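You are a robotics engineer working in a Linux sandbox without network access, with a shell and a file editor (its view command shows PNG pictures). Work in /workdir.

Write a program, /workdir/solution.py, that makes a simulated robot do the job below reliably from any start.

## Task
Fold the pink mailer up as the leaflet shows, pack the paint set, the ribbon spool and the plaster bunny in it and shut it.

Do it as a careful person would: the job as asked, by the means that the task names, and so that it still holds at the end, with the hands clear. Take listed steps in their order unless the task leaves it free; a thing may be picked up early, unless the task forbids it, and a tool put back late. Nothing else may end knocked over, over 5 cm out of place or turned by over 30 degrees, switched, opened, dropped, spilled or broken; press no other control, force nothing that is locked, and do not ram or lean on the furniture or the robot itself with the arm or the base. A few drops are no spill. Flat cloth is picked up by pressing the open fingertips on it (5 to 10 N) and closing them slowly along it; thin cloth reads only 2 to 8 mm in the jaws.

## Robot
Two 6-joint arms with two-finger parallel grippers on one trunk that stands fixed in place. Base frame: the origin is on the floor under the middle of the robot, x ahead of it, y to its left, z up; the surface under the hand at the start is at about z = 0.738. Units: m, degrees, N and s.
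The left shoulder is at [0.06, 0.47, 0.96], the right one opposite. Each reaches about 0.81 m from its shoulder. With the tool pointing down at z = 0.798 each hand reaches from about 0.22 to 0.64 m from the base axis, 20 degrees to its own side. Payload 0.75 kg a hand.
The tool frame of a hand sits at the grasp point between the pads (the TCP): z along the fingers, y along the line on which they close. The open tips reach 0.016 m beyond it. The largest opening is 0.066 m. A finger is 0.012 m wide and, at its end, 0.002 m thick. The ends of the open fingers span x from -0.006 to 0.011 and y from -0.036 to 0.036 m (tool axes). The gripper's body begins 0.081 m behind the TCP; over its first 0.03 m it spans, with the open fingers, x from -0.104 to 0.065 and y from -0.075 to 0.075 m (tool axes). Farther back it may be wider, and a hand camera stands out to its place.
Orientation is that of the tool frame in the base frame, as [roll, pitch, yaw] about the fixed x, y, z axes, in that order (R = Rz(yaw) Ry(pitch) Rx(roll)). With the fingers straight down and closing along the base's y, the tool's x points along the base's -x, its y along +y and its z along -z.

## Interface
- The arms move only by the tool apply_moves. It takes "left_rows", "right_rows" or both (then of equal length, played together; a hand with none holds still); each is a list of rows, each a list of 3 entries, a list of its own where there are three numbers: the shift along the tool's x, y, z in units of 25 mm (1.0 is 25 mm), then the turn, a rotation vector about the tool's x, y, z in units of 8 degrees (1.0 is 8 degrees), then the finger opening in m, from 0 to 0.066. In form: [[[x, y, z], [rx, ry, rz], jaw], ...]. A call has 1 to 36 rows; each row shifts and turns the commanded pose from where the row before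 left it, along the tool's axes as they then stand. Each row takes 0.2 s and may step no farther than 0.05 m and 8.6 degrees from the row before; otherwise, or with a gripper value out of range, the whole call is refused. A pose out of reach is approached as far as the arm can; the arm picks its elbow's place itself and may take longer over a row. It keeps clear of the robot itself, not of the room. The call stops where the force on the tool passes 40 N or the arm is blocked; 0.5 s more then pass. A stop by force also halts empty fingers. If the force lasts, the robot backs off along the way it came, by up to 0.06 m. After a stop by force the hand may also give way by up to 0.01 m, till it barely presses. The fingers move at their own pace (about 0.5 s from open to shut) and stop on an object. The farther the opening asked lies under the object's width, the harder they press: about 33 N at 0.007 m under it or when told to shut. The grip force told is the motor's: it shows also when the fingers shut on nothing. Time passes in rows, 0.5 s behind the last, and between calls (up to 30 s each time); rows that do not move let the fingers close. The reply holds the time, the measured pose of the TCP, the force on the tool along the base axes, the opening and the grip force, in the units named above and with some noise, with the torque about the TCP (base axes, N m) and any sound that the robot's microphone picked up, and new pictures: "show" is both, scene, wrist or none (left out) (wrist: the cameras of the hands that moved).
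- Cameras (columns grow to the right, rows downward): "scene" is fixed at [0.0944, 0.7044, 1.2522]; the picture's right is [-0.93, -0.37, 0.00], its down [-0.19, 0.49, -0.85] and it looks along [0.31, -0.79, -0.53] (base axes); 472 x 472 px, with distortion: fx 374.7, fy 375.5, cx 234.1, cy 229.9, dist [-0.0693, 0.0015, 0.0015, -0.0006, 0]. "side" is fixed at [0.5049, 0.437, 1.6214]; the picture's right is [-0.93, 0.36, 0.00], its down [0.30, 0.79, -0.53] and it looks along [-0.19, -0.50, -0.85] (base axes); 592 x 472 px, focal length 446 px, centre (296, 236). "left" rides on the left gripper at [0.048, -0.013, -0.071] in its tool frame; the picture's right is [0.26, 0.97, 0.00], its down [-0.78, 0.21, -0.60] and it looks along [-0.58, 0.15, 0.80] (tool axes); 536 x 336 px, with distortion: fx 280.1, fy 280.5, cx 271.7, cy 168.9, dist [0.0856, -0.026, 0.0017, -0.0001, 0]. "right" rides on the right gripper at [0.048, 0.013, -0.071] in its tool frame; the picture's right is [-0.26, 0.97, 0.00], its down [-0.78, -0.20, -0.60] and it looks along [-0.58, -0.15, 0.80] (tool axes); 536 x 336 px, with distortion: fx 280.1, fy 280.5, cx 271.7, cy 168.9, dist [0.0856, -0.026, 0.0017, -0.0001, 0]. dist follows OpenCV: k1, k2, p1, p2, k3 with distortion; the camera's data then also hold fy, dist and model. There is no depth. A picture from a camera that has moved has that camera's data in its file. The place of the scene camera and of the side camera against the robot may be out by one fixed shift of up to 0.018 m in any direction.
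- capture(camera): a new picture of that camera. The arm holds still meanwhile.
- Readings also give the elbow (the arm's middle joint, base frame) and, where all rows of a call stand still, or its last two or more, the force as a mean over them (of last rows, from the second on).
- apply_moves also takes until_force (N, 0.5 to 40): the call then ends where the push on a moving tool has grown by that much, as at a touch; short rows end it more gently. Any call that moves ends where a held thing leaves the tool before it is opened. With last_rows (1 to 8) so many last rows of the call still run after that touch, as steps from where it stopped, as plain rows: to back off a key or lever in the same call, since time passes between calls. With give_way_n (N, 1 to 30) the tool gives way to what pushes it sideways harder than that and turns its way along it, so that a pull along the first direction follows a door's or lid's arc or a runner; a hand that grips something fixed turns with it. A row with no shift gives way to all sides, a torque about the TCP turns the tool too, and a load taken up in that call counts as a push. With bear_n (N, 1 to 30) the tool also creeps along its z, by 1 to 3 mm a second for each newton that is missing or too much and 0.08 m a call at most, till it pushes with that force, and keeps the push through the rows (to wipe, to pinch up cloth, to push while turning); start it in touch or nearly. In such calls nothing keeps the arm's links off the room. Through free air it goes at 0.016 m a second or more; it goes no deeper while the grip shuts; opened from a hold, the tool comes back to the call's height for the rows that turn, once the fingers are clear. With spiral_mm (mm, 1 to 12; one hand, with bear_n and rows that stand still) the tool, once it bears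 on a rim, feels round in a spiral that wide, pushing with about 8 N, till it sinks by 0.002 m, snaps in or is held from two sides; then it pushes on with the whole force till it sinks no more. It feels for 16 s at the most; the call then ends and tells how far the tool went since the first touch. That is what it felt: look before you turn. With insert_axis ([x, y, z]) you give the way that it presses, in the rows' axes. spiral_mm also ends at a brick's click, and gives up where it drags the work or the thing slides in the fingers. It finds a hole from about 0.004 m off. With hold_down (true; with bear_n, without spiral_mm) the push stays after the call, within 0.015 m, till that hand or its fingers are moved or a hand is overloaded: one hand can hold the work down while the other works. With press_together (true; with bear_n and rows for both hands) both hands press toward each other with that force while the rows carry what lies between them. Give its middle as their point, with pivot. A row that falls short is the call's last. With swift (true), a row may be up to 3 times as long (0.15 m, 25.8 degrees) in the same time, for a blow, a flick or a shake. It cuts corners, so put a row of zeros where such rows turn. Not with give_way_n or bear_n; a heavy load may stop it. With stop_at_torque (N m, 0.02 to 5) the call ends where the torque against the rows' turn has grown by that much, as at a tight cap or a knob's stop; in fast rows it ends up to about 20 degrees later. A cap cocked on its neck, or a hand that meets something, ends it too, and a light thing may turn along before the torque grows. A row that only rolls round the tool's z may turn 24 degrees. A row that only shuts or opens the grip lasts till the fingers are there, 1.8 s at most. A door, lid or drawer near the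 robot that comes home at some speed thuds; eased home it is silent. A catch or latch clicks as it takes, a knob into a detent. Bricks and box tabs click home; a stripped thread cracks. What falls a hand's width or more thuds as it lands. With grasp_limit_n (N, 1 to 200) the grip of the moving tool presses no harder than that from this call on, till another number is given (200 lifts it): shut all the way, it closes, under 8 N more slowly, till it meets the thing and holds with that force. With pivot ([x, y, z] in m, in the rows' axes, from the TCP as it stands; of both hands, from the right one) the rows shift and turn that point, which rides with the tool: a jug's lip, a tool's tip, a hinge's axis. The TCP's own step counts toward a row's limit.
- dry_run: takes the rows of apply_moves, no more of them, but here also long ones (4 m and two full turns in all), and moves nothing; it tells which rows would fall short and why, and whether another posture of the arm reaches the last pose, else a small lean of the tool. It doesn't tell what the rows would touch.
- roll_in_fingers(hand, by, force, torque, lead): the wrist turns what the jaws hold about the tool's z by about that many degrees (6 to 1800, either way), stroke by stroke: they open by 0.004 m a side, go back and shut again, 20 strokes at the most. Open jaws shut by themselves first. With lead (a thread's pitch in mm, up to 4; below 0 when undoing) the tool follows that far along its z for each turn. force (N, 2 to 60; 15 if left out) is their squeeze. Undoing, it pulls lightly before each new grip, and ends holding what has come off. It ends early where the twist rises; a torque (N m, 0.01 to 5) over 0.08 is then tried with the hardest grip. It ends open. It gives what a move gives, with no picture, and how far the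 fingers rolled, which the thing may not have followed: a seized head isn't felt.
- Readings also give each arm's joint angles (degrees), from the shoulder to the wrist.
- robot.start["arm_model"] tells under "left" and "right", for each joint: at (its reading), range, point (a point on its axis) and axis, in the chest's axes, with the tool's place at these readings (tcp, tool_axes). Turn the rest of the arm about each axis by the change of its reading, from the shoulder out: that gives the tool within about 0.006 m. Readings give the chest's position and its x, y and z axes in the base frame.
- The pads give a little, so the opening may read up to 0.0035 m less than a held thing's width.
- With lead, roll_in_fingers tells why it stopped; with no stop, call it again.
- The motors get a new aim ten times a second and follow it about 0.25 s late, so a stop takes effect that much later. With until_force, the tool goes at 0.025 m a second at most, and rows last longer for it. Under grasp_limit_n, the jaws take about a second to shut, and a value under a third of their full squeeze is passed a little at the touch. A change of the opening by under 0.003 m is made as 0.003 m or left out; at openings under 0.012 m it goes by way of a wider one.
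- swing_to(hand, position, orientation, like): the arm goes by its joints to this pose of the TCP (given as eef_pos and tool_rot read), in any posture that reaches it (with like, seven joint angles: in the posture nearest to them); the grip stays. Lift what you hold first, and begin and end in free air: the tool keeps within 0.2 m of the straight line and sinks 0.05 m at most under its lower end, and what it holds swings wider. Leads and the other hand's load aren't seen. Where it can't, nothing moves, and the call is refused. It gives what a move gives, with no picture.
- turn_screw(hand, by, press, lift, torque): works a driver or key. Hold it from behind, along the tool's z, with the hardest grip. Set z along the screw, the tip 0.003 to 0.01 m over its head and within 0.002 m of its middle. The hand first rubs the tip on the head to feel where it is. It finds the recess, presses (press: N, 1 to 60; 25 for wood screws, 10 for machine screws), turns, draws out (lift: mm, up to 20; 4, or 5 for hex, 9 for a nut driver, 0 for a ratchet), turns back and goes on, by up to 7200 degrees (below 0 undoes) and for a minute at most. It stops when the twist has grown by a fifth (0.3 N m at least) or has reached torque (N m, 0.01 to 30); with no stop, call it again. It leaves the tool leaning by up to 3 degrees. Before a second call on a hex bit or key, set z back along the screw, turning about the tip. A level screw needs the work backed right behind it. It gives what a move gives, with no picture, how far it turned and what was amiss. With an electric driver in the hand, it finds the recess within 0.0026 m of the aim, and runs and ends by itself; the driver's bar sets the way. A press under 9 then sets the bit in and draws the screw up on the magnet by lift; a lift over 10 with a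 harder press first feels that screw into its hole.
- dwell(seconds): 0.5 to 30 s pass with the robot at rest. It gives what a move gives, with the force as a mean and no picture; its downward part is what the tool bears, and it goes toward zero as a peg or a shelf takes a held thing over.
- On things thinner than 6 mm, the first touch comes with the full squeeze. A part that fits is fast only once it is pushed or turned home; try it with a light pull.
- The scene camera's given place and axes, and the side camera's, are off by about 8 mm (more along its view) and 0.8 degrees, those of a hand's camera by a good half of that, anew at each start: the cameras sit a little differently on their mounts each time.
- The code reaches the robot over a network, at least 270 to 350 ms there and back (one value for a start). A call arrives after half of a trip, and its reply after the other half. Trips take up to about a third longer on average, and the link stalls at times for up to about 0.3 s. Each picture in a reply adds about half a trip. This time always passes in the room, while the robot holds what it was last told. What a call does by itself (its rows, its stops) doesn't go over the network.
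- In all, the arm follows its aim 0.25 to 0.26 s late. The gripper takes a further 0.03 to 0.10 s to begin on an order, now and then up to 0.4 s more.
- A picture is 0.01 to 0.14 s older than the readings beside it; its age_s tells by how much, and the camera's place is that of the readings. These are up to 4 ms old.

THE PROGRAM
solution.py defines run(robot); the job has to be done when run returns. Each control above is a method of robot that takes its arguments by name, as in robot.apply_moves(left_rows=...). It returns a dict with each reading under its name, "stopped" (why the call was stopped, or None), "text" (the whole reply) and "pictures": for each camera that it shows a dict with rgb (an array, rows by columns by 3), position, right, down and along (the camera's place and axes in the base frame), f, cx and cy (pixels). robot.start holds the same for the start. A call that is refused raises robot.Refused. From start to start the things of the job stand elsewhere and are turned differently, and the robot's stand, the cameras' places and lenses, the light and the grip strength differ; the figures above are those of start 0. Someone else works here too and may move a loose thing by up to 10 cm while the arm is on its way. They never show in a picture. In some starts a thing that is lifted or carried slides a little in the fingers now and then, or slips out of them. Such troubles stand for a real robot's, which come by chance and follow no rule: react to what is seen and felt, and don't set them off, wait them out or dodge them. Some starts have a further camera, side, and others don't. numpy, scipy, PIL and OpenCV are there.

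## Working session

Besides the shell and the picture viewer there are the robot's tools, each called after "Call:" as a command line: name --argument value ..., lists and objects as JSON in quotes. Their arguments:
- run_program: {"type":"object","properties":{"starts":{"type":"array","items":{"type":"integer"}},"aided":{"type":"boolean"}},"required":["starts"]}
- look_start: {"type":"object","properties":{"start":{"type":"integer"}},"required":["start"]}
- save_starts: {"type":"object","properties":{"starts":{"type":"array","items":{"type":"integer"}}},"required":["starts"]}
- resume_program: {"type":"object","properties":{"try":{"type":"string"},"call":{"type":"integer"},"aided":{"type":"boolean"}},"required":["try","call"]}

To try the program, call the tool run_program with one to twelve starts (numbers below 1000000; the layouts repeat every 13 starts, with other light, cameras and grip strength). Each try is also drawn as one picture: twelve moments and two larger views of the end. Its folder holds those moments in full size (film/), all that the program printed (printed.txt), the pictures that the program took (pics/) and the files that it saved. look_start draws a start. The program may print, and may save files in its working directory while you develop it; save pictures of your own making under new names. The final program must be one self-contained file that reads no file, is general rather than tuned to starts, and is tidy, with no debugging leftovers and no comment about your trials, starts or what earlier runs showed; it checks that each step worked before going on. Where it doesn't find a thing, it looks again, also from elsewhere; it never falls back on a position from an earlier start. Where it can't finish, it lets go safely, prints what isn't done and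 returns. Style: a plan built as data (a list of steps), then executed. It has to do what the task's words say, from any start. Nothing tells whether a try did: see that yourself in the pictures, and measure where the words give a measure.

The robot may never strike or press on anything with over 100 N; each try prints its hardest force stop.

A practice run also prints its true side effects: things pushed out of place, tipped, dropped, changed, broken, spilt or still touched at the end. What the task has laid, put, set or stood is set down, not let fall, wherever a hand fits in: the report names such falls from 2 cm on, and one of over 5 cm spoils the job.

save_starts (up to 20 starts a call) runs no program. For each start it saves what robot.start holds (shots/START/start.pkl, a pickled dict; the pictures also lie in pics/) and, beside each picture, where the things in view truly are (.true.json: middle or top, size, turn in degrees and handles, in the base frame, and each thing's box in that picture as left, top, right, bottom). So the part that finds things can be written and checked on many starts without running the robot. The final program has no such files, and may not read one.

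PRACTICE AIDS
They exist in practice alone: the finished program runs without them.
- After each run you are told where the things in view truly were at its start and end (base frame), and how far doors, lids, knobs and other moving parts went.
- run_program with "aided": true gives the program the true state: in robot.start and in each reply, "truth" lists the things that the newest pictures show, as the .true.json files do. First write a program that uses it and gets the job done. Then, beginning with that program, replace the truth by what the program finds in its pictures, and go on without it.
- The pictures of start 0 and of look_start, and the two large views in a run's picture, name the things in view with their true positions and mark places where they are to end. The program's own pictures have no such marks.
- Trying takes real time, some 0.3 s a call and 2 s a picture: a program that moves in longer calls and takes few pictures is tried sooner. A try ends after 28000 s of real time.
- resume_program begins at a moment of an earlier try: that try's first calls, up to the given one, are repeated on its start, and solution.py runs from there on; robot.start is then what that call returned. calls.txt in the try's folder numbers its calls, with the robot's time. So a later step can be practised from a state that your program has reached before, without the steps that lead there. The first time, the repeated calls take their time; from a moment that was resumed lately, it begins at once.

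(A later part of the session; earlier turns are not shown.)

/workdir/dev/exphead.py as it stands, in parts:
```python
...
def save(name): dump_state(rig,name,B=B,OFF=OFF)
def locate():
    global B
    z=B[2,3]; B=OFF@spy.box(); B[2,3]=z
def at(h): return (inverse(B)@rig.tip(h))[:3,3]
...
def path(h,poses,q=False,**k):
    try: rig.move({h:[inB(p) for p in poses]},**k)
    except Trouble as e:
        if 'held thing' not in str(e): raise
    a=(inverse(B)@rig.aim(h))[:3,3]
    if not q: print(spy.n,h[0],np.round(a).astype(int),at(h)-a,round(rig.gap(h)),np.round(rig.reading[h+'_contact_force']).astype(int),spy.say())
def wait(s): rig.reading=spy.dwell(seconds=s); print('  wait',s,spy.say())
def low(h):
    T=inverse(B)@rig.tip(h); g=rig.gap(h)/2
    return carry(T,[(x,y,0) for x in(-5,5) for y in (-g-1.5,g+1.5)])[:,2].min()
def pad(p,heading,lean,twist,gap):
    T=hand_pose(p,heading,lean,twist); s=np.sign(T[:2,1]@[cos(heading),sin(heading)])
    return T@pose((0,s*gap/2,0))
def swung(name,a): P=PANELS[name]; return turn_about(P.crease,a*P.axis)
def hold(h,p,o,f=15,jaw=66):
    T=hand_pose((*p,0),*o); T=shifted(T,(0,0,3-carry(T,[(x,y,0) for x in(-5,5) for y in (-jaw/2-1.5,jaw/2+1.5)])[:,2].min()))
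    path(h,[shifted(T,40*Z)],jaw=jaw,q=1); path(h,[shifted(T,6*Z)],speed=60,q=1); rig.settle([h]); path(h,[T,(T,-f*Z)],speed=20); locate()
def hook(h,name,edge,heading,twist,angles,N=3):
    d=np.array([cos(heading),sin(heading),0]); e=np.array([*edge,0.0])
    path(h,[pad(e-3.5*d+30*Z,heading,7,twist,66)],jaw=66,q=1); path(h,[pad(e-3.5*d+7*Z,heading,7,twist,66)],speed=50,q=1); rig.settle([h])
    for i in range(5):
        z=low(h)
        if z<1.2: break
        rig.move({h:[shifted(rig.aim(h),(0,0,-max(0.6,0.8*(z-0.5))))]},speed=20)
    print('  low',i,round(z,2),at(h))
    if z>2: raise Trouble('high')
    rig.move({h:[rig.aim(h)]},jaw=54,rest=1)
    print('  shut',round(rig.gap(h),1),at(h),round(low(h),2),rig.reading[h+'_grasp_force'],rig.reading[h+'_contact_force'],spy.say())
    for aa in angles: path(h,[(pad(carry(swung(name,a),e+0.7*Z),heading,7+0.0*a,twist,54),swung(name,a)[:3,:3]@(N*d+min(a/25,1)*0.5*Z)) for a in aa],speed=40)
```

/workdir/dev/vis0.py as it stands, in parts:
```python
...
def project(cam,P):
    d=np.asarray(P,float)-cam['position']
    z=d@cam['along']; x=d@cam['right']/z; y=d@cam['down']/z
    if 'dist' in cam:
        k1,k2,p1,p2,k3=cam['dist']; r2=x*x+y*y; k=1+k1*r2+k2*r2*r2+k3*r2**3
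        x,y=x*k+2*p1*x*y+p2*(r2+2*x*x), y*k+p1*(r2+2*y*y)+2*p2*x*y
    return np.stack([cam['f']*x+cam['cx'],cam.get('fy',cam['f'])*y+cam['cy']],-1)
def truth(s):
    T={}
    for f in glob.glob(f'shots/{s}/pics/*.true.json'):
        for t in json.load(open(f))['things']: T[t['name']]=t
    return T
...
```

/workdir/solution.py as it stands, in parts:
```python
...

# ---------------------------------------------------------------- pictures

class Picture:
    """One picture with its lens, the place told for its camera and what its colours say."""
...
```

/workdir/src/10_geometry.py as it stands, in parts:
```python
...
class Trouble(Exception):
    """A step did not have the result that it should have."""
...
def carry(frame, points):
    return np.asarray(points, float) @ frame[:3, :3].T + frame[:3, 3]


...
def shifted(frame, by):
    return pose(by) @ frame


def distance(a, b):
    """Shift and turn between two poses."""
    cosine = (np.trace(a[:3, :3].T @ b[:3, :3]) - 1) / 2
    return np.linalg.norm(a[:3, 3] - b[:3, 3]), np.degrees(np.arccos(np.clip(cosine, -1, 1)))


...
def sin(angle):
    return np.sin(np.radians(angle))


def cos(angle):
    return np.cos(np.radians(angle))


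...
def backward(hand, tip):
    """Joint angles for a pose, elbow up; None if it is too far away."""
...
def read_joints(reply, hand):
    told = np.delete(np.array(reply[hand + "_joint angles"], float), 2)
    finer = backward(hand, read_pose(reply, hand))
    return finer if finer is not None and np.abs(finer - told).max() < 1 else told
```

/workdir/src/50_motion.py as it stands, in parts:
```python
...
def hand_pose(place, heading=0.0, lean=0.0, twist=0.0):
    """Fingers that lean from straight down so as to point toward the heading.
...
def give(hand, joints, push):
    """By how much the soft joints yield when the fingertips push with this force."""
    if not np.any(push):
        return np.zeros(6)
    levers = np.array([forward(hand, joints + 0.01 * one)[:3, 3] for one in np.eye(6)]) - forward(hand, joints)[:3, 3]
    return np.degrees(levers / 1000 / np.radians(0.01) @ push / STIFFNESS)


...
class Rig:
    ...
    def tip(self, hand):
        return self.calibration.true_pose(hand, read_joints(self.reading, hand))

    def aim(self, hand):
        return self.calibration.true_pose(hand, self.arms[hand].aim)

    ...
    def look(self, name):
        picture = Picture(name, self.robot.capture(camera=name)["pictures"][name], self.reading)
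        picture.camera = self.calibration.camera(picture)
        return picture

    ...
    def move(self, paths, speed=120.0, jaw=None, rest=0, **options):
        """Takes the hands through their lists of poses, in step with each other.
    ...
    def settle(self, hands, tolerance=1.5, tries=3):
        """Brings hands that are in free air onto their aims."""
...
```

```bash
cd /workdir && python3 - <<'E'
s=open('dev/exphead.py').read()
s=s[:s.index('def hook(')]+'''def hook(h,name,edge,heading,twist,top,N=3):
  d=np.array([cos(heading),sin(heading),0]); e=np.array([*edge,0.0])
  for attempt in range(3):
    locate()
    path(h,[pad(e-3.5*d+30*Z,heading,7,twist,66)],jaw=66,q=1); path(h,[pad(e-3.5*d+7*Z,heading,7,twist,66)],speed=50,q=1); rig.settle([h])
    for i in range(5):
        z=low(h)
        if z<0.9: break
        rig.move({h:[shifted(rig.aim(h),(0,0,-max(0.7,0.8*(z-0.2))))]},speed=20)
    if z>2: continue
    rig.move({h:[rig.aim(h)]},jaw=54,rest=1); z1=low(h)
    rig.move({h:[(shifted(rig.aim(h),B[:3,:3]@(-2.5*d-0.5*Z)),B[:3,:3]@(N*d))]}); z2=low(h)
    print('  hook',i,np.array([z,z1,z2]),at(h))
    path(h,[(pad(carry(swung(name,a),e+0.7*Z),heading,7,twist,54),swung(name,a)[:3,:3]@(N*d+min(a/40,1)*0.3*Z)) for a in np.linspace(3,top,7)],speed=40)
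    ok=distance(rig.tip(h),rig.aim(h))[0]<6
    p=carry(swung(name,top),e)
    path(h,[pad(p-12*d+10*Z,heading,7,twist,54),pad(p-55*d+10*Z,heading,7,twist,54)])
    if ok: return
  raise Trouble('hook failed')
'''
open('dev/exphead.py','w').write(s)
E
cat > dev/exp.py <<'E'
STATE='004_start9/state_cal.pkl'
def body():
    hold('right',(-10,-45),(60,25,-120))
    u=80
    hook('left','left back ear',(u,145),-90,180,45)
    H=lambda v,w,l=40: hand_pose((u,v,w),-90,l,180)
    A=lambda *aa: [H(90+42*cos(a)+3*sin(a),1.5+42*sin(a)-2*cos(a),min(45,max(0,110-a))) for a in aa]
    path('left',[H(170,40)],jaw=0,q=1); path('left',[H(160,6)],q=1); path('left',A(8),q=1)
    for top,t in ((70,0),(70,10),(70,30),(90,0),(90,0),(90,0),(120,0),(150,0),(175,0),(175,10)):
        aa=list(range(20,top,15))+[top]
        path('left',A(*aa),speed=80)
        if t: wait(t)
        path('left',A(*aa[::-1]))
    wait(30);wait(30)
E
./mk
```

```text
(no output)
```

Call:
resume_program --try "004_start9" --call 35 --aided true

```text
start 9: the program ran to its end; ended at 285 s after 44 calls; force stops 0; side effects: kit box is still touched; picture: runs/013_start9/film.png
truly, at the start (base frame, m): pink mailer middle [0.335, -0.019, 0.742], turned -77.0 degrees; paint set middle [0.558, -0.388, 0.757], turned -171.0 degrees; pink mailer inside top [0.339, -0.018, 0.744], turned -77.0 degrees; ribbon spool middle [0.55, -0.318, 0.756], turned -174.0 degrees; plaster bunny middle [0.566, -0.468, 0.776], turned -84.0 degrees; pink mailer back wall middle [0.426, 0.001, 0.742], turned to -0.0 degrees (shut 90.0, open 0.0); pink mailer left outer wall middle [0.307, 0.106, 0.742], turned to -0.0 degrees (shut 90.0, open 0.0); pink mailer left back ear middle [0.4, 0.114, 0.742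], turned to 0.0 degrees (shut 90.0, open 0.0); pink mailer front wall middle [0.244, -0.04, 0.742], turned to 0.0 degrees (shut 90.0, open 0.0); pink mailer left wall top middle [0.299, 0.143, 0.742], turned to 0.0 degrees (shut 90.0, open 0.0); pink mailer left front ear middle [0.22, 0.074, 0.742], turned to -0.0 degrees (shut 90.0, open 0.0); pink mailer right outer wall middle [0.363, -0.144, 0.742], turned to -0.0 degrees (shut 90.0, open 0.0); pink mailer right back ear middle [0.45, -0.113, 0.742], turned to 0.0 degrees (shut 90.0, open 0.0); pink mailer lid middle [0.516, 0.021, 0.742], turned to -0.0 degrees (shut 90.0, open 0.0); pink mailer left inner wall middle [0.291, 0.179, 0.742], turned to 0.0 degrees (shut 90.0, open 0.0); pink mailer right front ear middle [0.27, -0.153, 0.742], turned to -0.0 degrees (shut 90.0, open 0.0)
truly, at the end (base frame, m): pink mailer middle [0.336, -0.02, 0.742], turned -78.0 degrees; paint set middle [0.558, -0.388, 0.757], turned -171.0 degrees; pink mailer inside top [0.34, -0.019, 0.744], turned -78.0 degrees; ribbon spool middle [0.55, -0.318, 0.756], turned -174.0 degrees; plaster bunny middle [0.566, -0.468, 0.776], turned -84.0 degrees; pink mailer left back ear middle [0.408, 0.081, 0.768], turned to 102.6 degrees (shut 90.0, open 0.0); pink mailer right outer wall middle [0.363, -0.145, 0.742], turned to 0.0 degrees (shut 90.0, open 0.0); pink mailer left outer wall middle [0.309, 0.105, 0.742], turned to -0.0 degrees (shut 90.0, open 0.0); pink mailer left wall top middle [0.301, 0.142, 0.742], turned to -0.0 degrees (shut 90.0, open 0.0); pink mailer front wall middle [0.245, -0.04, 0.742], turned to 0.0 degrees (shut 90.0, open 0.0); pink mailer left inner wall middle [0.294, 0.178, 0.742], turned to 0.0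 degrees (shut 90.0, open 0.0); pink mailer right front ear middle [0.27, -0.153, 0.742], turned to 0.0 degrees (shut 90.0, open 0.0); pink mailer left lid wing middle [0.495, 0.124, 0.743], turned to 0.0 degrees (shut 90.0, open 0.0); pink mailer right wall top middle [0.371, -0.182, 0.742], turned to -0.0 degrees (shut 90.0, open 0.0); pink mailer back wall middle [0.428, -0.001, 0.742], turned to 0.0 degrees (shut 90.0, open 0.0); pink mailer right back ear middle [0.45, -0.115, 0.742], turned to 0.0 degrees (shut 90.0, open 0.0)
truly, parts that move: pink mailer back wall turns from 90 (shut) to 0 (open) degrees: -0 at the start, -0 to -0 on the way, 0 at the end; pink mailer left outer wall turns from 90 (shut) to 0 (open) degrees: -0 at the start, -0 to -0 on the way, -0 at the end; pink mailer left back ear turns from 90 (shut) to 0 (open) degrees: 0 at the start, 0 to 171.2 on the way, 102.6 at the end; pink mailer front wall turns from 90 (shut) to 0 (open) degrees: 0 at the start, 0 to 0 on the way, 0 at the end; pink mailer left wall top turns from 90 (shut) to 0 (open) degrees: 0 at the start, 0 to 0 on the way, -0 at the end; pink mailer left front ear turns from 90 (shut) to 0 (open) degrees: -0 at the start, -0 to -0 on the way, -0 at the end; pink mailer right outer wall turns from 90 (shut) to 0 (open) degrees: -0 at the start, -0 to -0 on the way, 0 at the end; pink mailer right back ear turns from 90 (shut) to 0 (open) degrees: 0 at the start, 0 to 0 on the way, 0 at the end
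```

```bash
cd /workdir && ./out 200
```

```text
/workdir/runs/013_start9/
41 r [-10 -45   5] [-0.8 -0.4  0.1] 66 [-3 -2 15] box [335, -19, 742] 13 t0 
  hook 2 [0.3 0.5 0.2] [ 80.1 117.2   3.8]
50 l [ 80 103  43] [ 0.3  2.3 -4.4] 55 [-4  8  0] box [335, -20, 742] 12 t0 LBE=40
51 l [ 80 158  53] [ 0.6 -0.   0.7] 54 [ 6 -8 -3] box [335, -20, 742] 12 t0 LBE=15
55 l [ 80 107  40] [ 2.7  4.2 -0.1] 0 [ 0  2 -5] box [336, -20, 742] 12 t0 LBE=65
56 l [ 80 130  14] [3.6 0.9 2.5] 0 [ 1 -2  4] box [336, -20, 742] 12 t0 LBE=33
57 l [ 80 107  40] [ 1.2  3.1 -0.3] 0 [ 1  2 -6] box [336, -20, 742] 12 t0 LBE=66
  wait 10 box [336, -20, 742] 12 t0 LBE=66
59 l [ 80 130  14] [3.1 0.3 1.8] 0 [ 1 -2  3] box [336, -20, 742] 12 t0 LBE=36
60 l [ 80 107  40] [ 0.8  2.7 -0. ] 0 [-1  2 -6] box [336, -20, 742] 12 t0 LBE=66
  wait 30 box [336, -20, 742] 12 t0 LBE=66
62 l [ 80 130  14] [2.7 1.  1.8] 0 [ 1 -3  3] box [336, -20, 742] 12 t0 LBE=36
63 l [80 93 43] [0.8 1.2 0.8] 0 [-6  8  4] box [336, -20, 742] 12 t0 LBE=87
64 l [ 80 130  14] [2.  0.7 2.4] 0 [ 2 -2  5] box [336, -20, 742] 12 t0 LBE=43
65 l [80 93 43] [0.9 1.8 0.9] 0 [-6  7  3] box [336, -20, 742] 12 t0 LBE=86
66 l [ 80 130  14] [2.3 0.8 2.8] 0 [ 1 -1  4] box [336, -20, 742] 12 t0 LBE=46
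67 l [80 93 43] [0.7 1.7 1.4] 0 [-6  8  3] box [336, -20, 742] 12 t0 LBE=87
68 l [ 80 130  14] [2.3 1.5 2.8] 0 [ 2 -2  4] box [336, -20, 742] 12 t0 LBE=47
69 l [80 72 39] [0.7 2.4 0.5] 0 [-8 11  2] box [336, -20, 742] 12 t0 LBE=115
70 l [ 80 130  14] [1.8 1.6 2.7] 0 [ 1 -2  4] box [336, -20, 742] 12 t0 LBE=58
71 l [80 55 24] [0.9 2.  0.9] 0 [-8 11  3] box [336, -20, 742] 12 t0 LBE=146
72 l [ 80 130  14] [2.  1.4 3.2] 0 [ 1 -2  3] box [336, -20, 742] 12 t0 LBE=76
73 l [80 48  7] [0.1 2.5 1.7] 0 [-6 10  4] box [336, -20, 742] 12 t0 LBE=171
74 l [ 80 130  14] [2.  1.3 2.6] 0 [ 0 -1  4] box [336, -20, 742] 12 t0 LBE=90
75 l [80 48  7] [0.5 3.  2.1] 0 [-7 11  4] box [336, -20, 742] 12 t0 LBE=171
  wait 10 box [336, -20, 742] 12 t0 LBE=171
77 l [ 80 130  14] [2.6 2.  2.7] 0 [ 1 -2  3] box [336, -20, 742] 12 t0 LBE=103
  wait 30 box [336, -20, 742] 12 t0 LBE=103
  wait 30 box [336, -20, 742] 12 t0 LBE=103
```

```bash
cd /workdir
cat > dev/exp.py <<'E'
STATE='004_start9/state_cal.pkl'
def body():
    hold('right',(-25,0),(60,30,-30))
    hook('left','back wall',(125.2,100),180,90,60)
    wait(5); save('bw'); rig.look('scene'); rig.look('side')
E
sed -i 's/    ok=distance(rig.tip(h),rig.aim(h))\[0\]<6/    wait(3); ok=distance(rig.tip(h),rig.aim(h))[0]<9/' dev/exphead.py
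./mk
```

```text
(no output)
```

Call:
resume_program --try "004_start9" --call 35 --aided true

```text
start 9: the program ran to its end; ended at 138 s after 34 calls; force stops 0; side effects: kit box is still touched; kit box left dust is still touched; picture: runs/014_start9/film.png
truly, at the start (base frame, m): pink mailer middle [0.335, -0.019, 0.742], turned -77.0 degrees; paint set middle [0.558, -0.388, 0.757], turned -171.0 degrees; pink mailer inside top [0.339, -0.018, 0.744], turned -77.0 degrees; ribbon spool middle [0.55, -0.318, 0.756], turned -174.0 degrees; plaster bunny middle [0.566, -0.468, 0.776], turned -84.0 degrees; pink mailer back wall middle [0.426, 0.001, 0.742], turned to -0.0 degrees (shut 90.0, open 0.0); pink mailer left outer wall middle [0.307, 0.106, 0.742], turned to -0.0 degrees (shut 90.0, open 0.0); pink mailer left back ear middle [0.4, 0.114, 0.742], turned to 0.0 degrees (shut 90.0, open 0.0); pink mailer front wall middle [0.244, -0.04, 0.742], turned to 0.0 degrees (shut 90.0, open 0.0); pink mailer left wall top middle [0.299, 0.143, 0.742], turned to 0.0 degrees (shut 90.0, open 0.0); pink mailer left front ear middle [0.22, 0.074, 0.742], turned to -0.0 degrees (shut 90.0, open 0.0); pink mailer right outer wall middle [0.363, -0.144, 0.742], turned to -0.0 degrees (shut 90.0, open 0.0); pink mailer right back ear middle [0.45, -0.113, 0.742], turned to 0.0 degrees (shut 90.0, open 0.0); pink mailer lid middle [0.516, 0.021, 0.742], turned to -0.0 degrees (shut 90.0, open 0.0); pink mailer left inner wall middle [0.291, 0.179, 0.742], turned to 0.0 degrees (shut 90.0, open 0.0); pink mailer right front ear middle [0.27, -0.153, 0.742], turned to -0.0 degrees (shut 90.0, open 0.0)
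truly, at the end (base frame, m): pink mailer middle [0.332, -0.02, 0.742], turned -76.0 degrees; paint set middle [0.558, -0.388, 0.757], turned -171.0 degrees; pink mailer inside top [0.336, -0.019, 0.744], turned -76.0 degrees; ribbon spool middle [0.55, -0.318, 0.756], turned -174.0 degrees; plaster bunny middle [0.566, -0.468, 0.776], turned -84.0 degrees; pink mailer left back ear middle [0.393, 0.115, 0.743], turned to 0.3 degrees (shut 90.0, open 0.0); pink mailer front wall middle [0.241, -0.043, 0.743], turned to 0.0 degrees (shut 90.0, open 0.0); pink mailer left lid wing middle [0.486, 0.129, 0.743], turned to -0.1 degrees (shut 90.0, open 0.0); pink mailer back wall middle [0.423, 0.002, 0.742], turned to -0.0 degrees (shut 90.0, open 0.0); pink mailer left outer wall middle [0.301, 0.104, 0.742], turned to 0.0 degrees (shut 90.0, open 0.0); pink mailer left wall top middle [0.292, 0.141, 0.743], turned to -0.0 degrees (shut 90.0, open 0.0); pink mailer lid middle [0.512, 0.024, 0.743], turned to 0.1 degrees (shut 90.0, open 0.0); pink mailer right front ear middle [0.27, -0.155, 0.743], turned to 0.0 degrees (shut 90.0, open 0.0); pink mailer right outer wall middle [0.363, -0.145, 0.743], turned to 0.0 degrees (shut 90.0, open 0.0); pink mailer left front ear middle [0.214, 0.07, 0.743], turned to 0.0 degrees (shut 90.0, open 0.0); pink mailer left inner wall middle [0.283, 0.177, 0.743], turned to 0.0 degrees (shut 90.0, open 0.0)
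truly, parts that move: pink mailer back wall turns from 90 (shut) to 0 (open) degrees: -0 at the start, -0 to -0 on the way, -0 at the end; pink mailer left outer wall turns from 90 (shut) to 0 (open) degrees: -0 at the start, -0 to -0 on the way, 0 at the end; pink mailer left back ear turns from 90 (shut) to 0 (open) degrees: 0 at the start, 0 to 0.3 on the way, 0.3 at the end; pink mailer front wall turns from 90 (shut) to 0 (open) degrees: 0 at the start, 0 to 0 on the way, 0 at the end; pink mailer left wall top turns from 90 (shut) to 0 (open) degrees: 0 at the start, 0 to 0 on the way, -0 at the end; pink mailer left front ear turns from 90 (shut) to 0 (open) degrees: -0 at the start, -0 to -0 on the way, 0 at the end; pink mailer right outer wall turns from 90 (shut) to 0 (open) degrees: -0 at the start, -0 to -0 on the way, 0 at the end; pink mailer right back ear turns from 90 (shut) to 0 (open) degrees: 0 at the start, 0 to 0 on the way, 0 at the end
```

```bash
cd /workdir && ./out 200
```

```text
/workdir/runs/014_start9/
40 r [-25   0  20] [-1.9 -0.3 -1.1] 64 [ 1 -2 12] box [335, -20, 742] 13 t0 
  hook 2 [0.7 1.3 1. ] [96.1 98.5  5.1]
50 l [ 66 100  62] [-11.6  -5.   -3.1] 54 [ 8 -9 -4] box [333, -20, 742] 13 t0 
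  wait 3 box [333, -20, 742] 13 t0 
52 l [122 100  71] [ 0.2  2.2 -1.2] 54 [-10   8   1] box [333, -20, 742] 13 t0 
  hook 2 [-0.1  0.3  0.1] [96.  99.9  4.2]
59 l [ 66 100  62] [-12.   -3.5  -3.2] 54 [ 9 -9 -4] box [332, -20, 742] 14 t0 
  wait 3 box [332, -20, 742] 14 t0 
61 l [122 100  71] [ 0.8  2.3 -1.8] 54 [-11   9   0] box [332, -20, 742] 14 t0 
Traceback (most recent call last):
  File "solution.py", line 681, in run
    try: body()
         ~~~~^^
  File "solution.py", line 729, in body
    hook('left','back wall',(125.2,100),180,90,60)
    ~~~~^^^^^^^^^^^^^^^^^^^^^^^^^^^^^^^^^^^^^^^^^^
  File "solution.py", line 725, in hook
    raise Trouble('hook failed')
<run_path>.Trouble: hook failed
```

```bash
cd /workdir && cat >> dev/exphead.py <<'E'
def force(h):
    """tip force from joint deflections (box frame)"""
    a=rig.arms[h]; q=read_joints(rig.reading,h); d=backward(h,a.command)-q
    r=(1+a.sense)/2; d=d-((1-r)*a.lead[0]+r*a.lead[1]); G=np.array([give(h,q,e) for e in B[:3,:3].T]).T
    w=1/np.array([.1,.25,.2,.15,.1,1]); return np.linalg.lstsq(G*w[:,None],d*w,rcond=None)[0]
E
cat > dev/exp.py <<'E'
STATE='004_start9/state_cal.pkl'
def body():
    hold('right',(0,-60),(60,20,-120),25)
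    H=lambda u,v,w: hand_pose((u,v,w),0,0,120)
    path('left',[H(-40,110,40)],jaw=0,q=1); path('left',[H(-40,110,6)],q=1); rig.settle(['left'])
    for f in (4,8):
        path('left',[H(-40,110,3),(H(-40,110,3),-f*Z)],speed=20); print(force('left'))
        for s in (20,40,60,80): path('left',[(H(-40+.87*s,110+.5*s,3),-f*Z)],speed=30); print(force('left'))
        p=at('left'); path('left',[(H(p[0],p[1],3),-f*Z),H(p[0],p[1],20),H(-40,110,20)],q=1); locate()
    path('left',[H(0,40,30)],jaw=66,q=1); path('right',[hand_pose((0,-60,6),60,20,-120),hand_pose((0,-200,150),60,20,-120)],q=1)
    f=10; path('left',[H(0,40,3),(H(0,40,3),-f*Z)],speed=20); print(force('left'))
    for s in (20,40,60,80): path('left',[(H(0+.87*s,40+.5*s,3),-f*Z)],speed=30); print(force('left'))
E
./mk
```

```text
(no output)
```

Call:
resume_program --try "004_start9" --call 35 --aided true

```text
start 9: the program ran to its end; ended at 116 s after 21 calls; force stops 1, the hardest at 43 N; side effects: kit box is still touched; picture: runs/015_start9/film.png
truly, at the start (base frame, m): pink mailer middle [0.335, -0.019, 0.742], turned -77.0 degrees; paint set middle [0.558, -0.388, 0.757], turned -171.0 degrees; pink mailer inside top [0.339, -0.018, 0.744], turned -77.0 degrees; ribbon spool middle [0.55, -0.318, 0.756], turned -174.0 degrees; plaster bunny middle [0.566, -0.468, 0.776], turned -84.0 degrees; pink mailer back wall middle [0.426, 0.001, 0.742], turned to -0.0 degrees (shut 90.0, open 0.0); pink mailer left outer wall middle [0.307, 0.106, 0.742], turned to -0.0 degrees (shut 90.0, open 0.0); pink mailer left back ear middle [0.4, 0.114, 0.742], turned to 0.0 degrees (shut 90.0, open 0.0); pink mailer front wall middle [0.244, -0.04, 0.742], turned to 0.0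 degrees (shut 90.0, open 0.0); pink mailer left wall top middle [0.299, 0.143, 0.742], turned to 0.0 degrees (shut 90.0, open 0.0); pink mailer left front ear middle [0.22, 0.074, 0.742], turned to -0.0 degrees (shut 90.0, open 0.0); pink mailer right outer wall middle [0.363, -0.144, 0.742], turned to -0.0 degrees (shut 90.0, open 0.0); pink mailer right back ear middle [0.45, -0.113, 0.742], turned to 0.0 degrees (shut 90.0, open 0.0); pink mailer lid middle [0.516, 0.021, 0.742], turned to -0.0 degrees (shut 90.0, open 0.0); pink mailer left inner wall middle [0.291, 0.179, 0.742], turned to 0.0 degrees (shut 90.0, open 0.0); pink mailer right front ear middle [0.27, -0.153, 0.742], turned to -0.0 degrees (shut 90.0, open 0.0)
truly, at the end (base frame, m): pink mailer middle [0.38, -0.053, 0.743], turned -85.0 degrees; paint set middle [0.558, -0.388, 0.757], turned -171.0 degrees; pink mailer inside top [0.384, -0.053, 0.744], turned -85.0 degrees; ribbon spool middle [0.55, -0.318, 0.756], turned -174.0 degrees; plaster bunny middle [0.566, -0.468, 0.776], turned -84.0 degrees; pink mailer left front ear middle [0.279, 0.055, 0.743], turned to 0.0 degrees (shut 90.0, open 0.0); pink mailer left outer wall middle [0.37, 0.074, 0.743], turned to 0.0 degrees (shut 90.0, open 0.0); pink mailer right outer wall middle [0.391, -0.181, 0.743], turned to 0.0 degrees (shut 90.0, open 0.0); pink mailer left wall top middle [0.366, 0.112, 0.743], turned to 0.0 degrees (shut 90.0, open 0.0); pink mailer right front ear middle [0.298, -0.177, 0.743], turned to 0.1 degrees (shut 90.0, open 0.0); pink mailer right wall top middle [0.394, -0.218, 0.743], turned to -0.0 degrees (shut 90.0, open 0.0); pink mailer left inner wall middle [0.363, 0.149, 0.743], turned to -0.0 degrees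 (shut 90.0, open 0.0); pink mailer front wall middle [0.287, -0.061, 0.743], turned to 0.0 degrees (shut 90.0, open 0.0); pink mailer right back ear middle [0.482, -0.161, 0.743], turned to 0.0 degrees (shut 90.0, open 0.0); pink mailer back wall middle [0.474, -0.045, 0.743], turned to -0.0 degrees (shut 90.0, open 0.0); pink mailer right inner wall middle [0.397, -0.256, 0.743], turned to -0.0 degrees (shut 90.0, open 0.0)
truly, parts that move: pink mailer back wall turns from 90 (shut) to 0 (open) degrees: -0 at the start, -0 to -0 on the way, -0 at the end; pink mailer left outer wall turns from 90 (shut) to 0 (open) degrees: -0 at the start, -0 to -0 on the way, 0 at the end; pink mailer left back ear turns from 90 (shut) to 0 (open) degrees: 0 at the start, 0 to 0 on the way, 0 at the end; pink mailer front wall turns from 90 (shut) to 0 (open) degrees: 0 at the start, 0 to 0 on the way, 0 at the end; pink mailer left wall top turns from 90 (shut) to 0 (open) degrees: 0 at the start, 0 to 0.1 on the way, 0 at the end; pink mailer left front ear turns from 90 (shut) to 0 (open) degrees: -0 at the start, -0 to -0 on the way, 0 at the end; pink mailer right outer wall turns from 90 (shut) to 0 (open) degrees: -0 at the start, -0 to -0 on the way, 0 at the end; pink mailer right back ear turns from 90 (shut) to 0 (open) degrees: 0 at the start, 0 to 0 on the way, 0 at the end
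```

```bash
cd /workdir && ./out 200
```

```text
/workdir/runs/015_start9/
39 r [  0 -60   5] [-0.8 -1.3 -0.1] 66 [-1  1 21] box [335, -20, 742] 13 t0 
44 l [-40 110   3] [ 0.9  0.6 -0. ] 0 [-2  4 10] box [337, -23, 742] 12 t0 
[ 0.  -0.6 -4.7]
45 l [-23 120   3] [-9.3 -2.6  0.3] 0 [  1 -10   0] box [337, -23, 742] 12 t0 
[ 1.3 -0.1 -5. ]
46 l [ -5 130   3] [-10.4  -2.9   0. ] 0 [ 0 -9  0] box [337, -23, 742] 12 t0 
[ 1.4  0.1 -4.5]
47 l [ 12 140   3] [-10.3  -3.6  -0.1] 0 [-1 -9 -1] box [337, -23, 742] 12 t0 
[ 1.4  0.3 -4.2]
48 l [ 30 150   3] [-9.6 -4.   0.1] 0 [ 1 -9  0] box [337, -23, 742] 12 t0 
[ 1.6 -0.2 -5.5]
50 l [-40 110   3] [-1.   0.  -0.1] 0 [-5  7 16] box [337, -23, 742] 12 t0 
[ 0.5 -1.1 -9.7]
51 l [-23 120   3] [-14.1  -4.7  -0.1] 0 [ -1 -11   2] box [337, -23, 742] 12 t0 
[ 1.5  1.  -7.5]
52 l [ -5 130   3] [-16.9  -6.3   0.1] 0 [-2 -9  3] box [337, -23, 742] 12 t0 
[ 2.1  0.6 -8.6]
53 l [ 12 140   3] [-15.8  -6.7  -0.1] 0 [ -1 -10   3] box [338, -22, 742] 11 t0 
[ 1.9  0.8 -8.4]
54 l [ 30 150   3] [-14.4  -6.8   0. ] 0 [-1 -7  3] box [338, -22, 742] 11 t0 
[ 1.9  0.5 -9.1]
   ! 56 stops so far: 1, the hardest at 43 N
   ! 56 stopped in row 4 (left hand): the force on the tool passed its limit at 43 N (the readings are from after the stop) (hand on the other arm); the commanded pose is now the measured one
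r step in steps[hand]] for hand in paths}, rest, **options)
    ~~~~~~~~~^^^^^^^^^^^^^^^^^^^^^^^^^^^^^^^^^^^^^^^^^^^^^^^^^^^^^^^^^^^^^^^^^^^^^^^^^^^^^^^^^^^^^^^^^^^^^^^^^^^^^^^^^
  File "solution.py", line 596, in send
    raise Trouble(self.reading["stopped"] or "an arm fell short of its aim")
<run_path>.Trouble: stopped in row 4 (left hand): the force on the tool passed its limit at 43 N (the readings are from after the stop) (hand on the other arm); the commanded pose is now the measured 
```

```bash
cd /workdir
cat dev/vis0.py; cat > tmp/t.py <<'E'
import sys,pickle,json; sys.path[:0]=['/workdir','/workdir/dev']
from solution import *
from vis0 import truth
tiles=[]
for s in range(13):
    st=pickle.load(open(f'shots/{s}/start.pkl','rb')); T=truth(s); m=T['pink mailer']; z=1000*m['centre'][2]
    print(s,np.round(1000*np.array(m['centre'])),m['yaw']+90,[(k[:7],np.round(1000*np.array(T[k]['centre'][:2])).astype(int).tolist(),T[k]['yaw']) for k in ('ribbon spool','paint set','plaster bunny') if k in T])
    p=Picture('side',st['pictures']['side'],st)
    xs=np.arange(850,50,-3.2); ys=np.arange(480,-600,-3.2); G=np.stack([*np.meshgrid(xs,ys,indexing='ij'),np.full((len(xs),len(ys)),z)],-1)
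    px=p.project(G).astype(np.float32); im=cv2.remap(p.rgb,px[...,0],px[...,1],cv2.INTER_LINEAR)
    r=int((850-170)/3.2); cv2.line(im,(0,r),(400,r),(255,0,0)); cv2.drawMarker(im,(150,int((850-370)/3.2)),(0,0,255),0,8); cv2.putText(im,str(s),(3,14),0,.5,(0,255,0)); tiles.append(im)
tiles+=[0*tiles[0]]*3
cv2.imwrite('tmp/a.png',np.vstack([np.hstack(tiles[i:i+4]) for i in range(0,16,4)])[...,::-1])
E
python3 tmp/t.py
```

```text
import numpy as np, cv2, pickle, json, glob
def project(cam,P):
    d=np.asarray(P,float)-cam['position']
    z=d@cam['along']; x=d@cam['right']/z; y=d@cam['down']/z
    if 'dist' in cam:
        k1,k2,p1,p2,k3=cam['dist']; r2=x*x+y*y; k=1+k1*r2+k2*r2*r2+k3*r2**3
        x,y=x*k+2*p1*x*y+p2*(r2+2*x*x), y*k+p1*(r2+2*y*y)+2*p2*x*y
    return np.stack([cam['f']*x+cam['cx'],cam.get('fy',cam['f'])*y+cam['cy']],-1)
def truth(s):
    T={}
    for f in glob.glob(f'shots/{s}/pics/*.true.json'):
        for t in json.load(open(f))['things']: T[t['name']]=t
    return T
def mframe(m):
    a=np.radians(m['yaw']+90); return np.array(m['centre']),np.array([[np.cos(a),-np.sin(a),0],[np.sin(a),np.cos(a),0],[0,0,1]])
def rectify(cam,c,R,k=2):
    u=np.arange(330*k,-150*k,-1)/k/1000; v=np.arange(260*k,-260*k,-1)/k/1000
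    U,V=np.meshgrid(u,v,indexing='ij'); P=c+np.stack([U,V,0*U+0.0015],-1)@R.T
    m=project(cam,P).astype(np.float32)
    return cv2.remap(cam['rgb'],m[...,0],m[...,1],cv2.INTER_CUBIC)
0 [276.  -6. 740.] -18.0 [('ribbon ', [593, -273], 128.0), ('paint s', [538, -316], 131.0), ('plaster', [474, -365], -142.0)]
1 [308.  37. 744.] -15.0 [('ribbon ', [463, -271], 180.0), ('paint s', [463, -341], -177.0), ('plaster', [462, -421], -90.0)]
2 [322.  16. 742.] 28.0 [('ribbon ', [341, -428], -41.0), ('paint s', [387, -375], -38.0), ('plaster', [440, -316], 49.0)]
3 [274.  -3. 746.] -26.0 [('ribbon ', [508, -368], 88.0), ('paint s', [438, -365], 91.0), ('plaster', [358, -361], 178.0)]
4 [327.  54. 742.] 27.0 [('ribbon ', [421, -273], -165.0), ('paint s', [439, -340], -162.0), ('plaster', [460, -417], -75.0)]
5 [294.  76. 732.] 12.0 [('ribbon ', [508, -365], -18.0), ('paint s', [530, -299], -15.0), ('plaster', [555, -223], 72.0)]
6 [300. 119. 747.] 26.0 [('ribbon ', [567, -76], -126.0), ('paint s', [623, -117], -123.0), ('plaster', [688, -164], -36.0)]
7 [316.  -9. 732.] -8.0 [('ribbon ', [580, -259], 129.0), ('paint s', [526, -303], 132.0), ('plaster', [463, -353], -141.0)]
8 [320.  16. 734.] -20.0 [('ribbon ', [558, -382], 44.0), ('paint s', [510, -332], 47.0), ('plaster', [455, -273], 134.0)]
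9 [335. -19. 742.] 13.0 [('ribbon ', [550, -318], -174.0), ('paint s', [558, -388], -171.0), ('plaster', [566, -468], -84.0)]
10 [318. -11. 736.] -28.0 [('ribbon ', [401, -293], -109.0), ('paint s', [467, -315], -106.0), ('plaster', [543, -341], -19.0)]
11 [323.  19. 735.] 33.0 [('ribbon ', [494, -381], 58.0), ('paint s', [435, -343], 61.0), ('plaster', [368, -300], 148.0)]
12 [322.  -1. 741.] -23.0 [('ribbon ', [353, -313], -77.0), ('paint s', [421, -297], -74.0), ('plaster', [499, -280], 13.0)]
```

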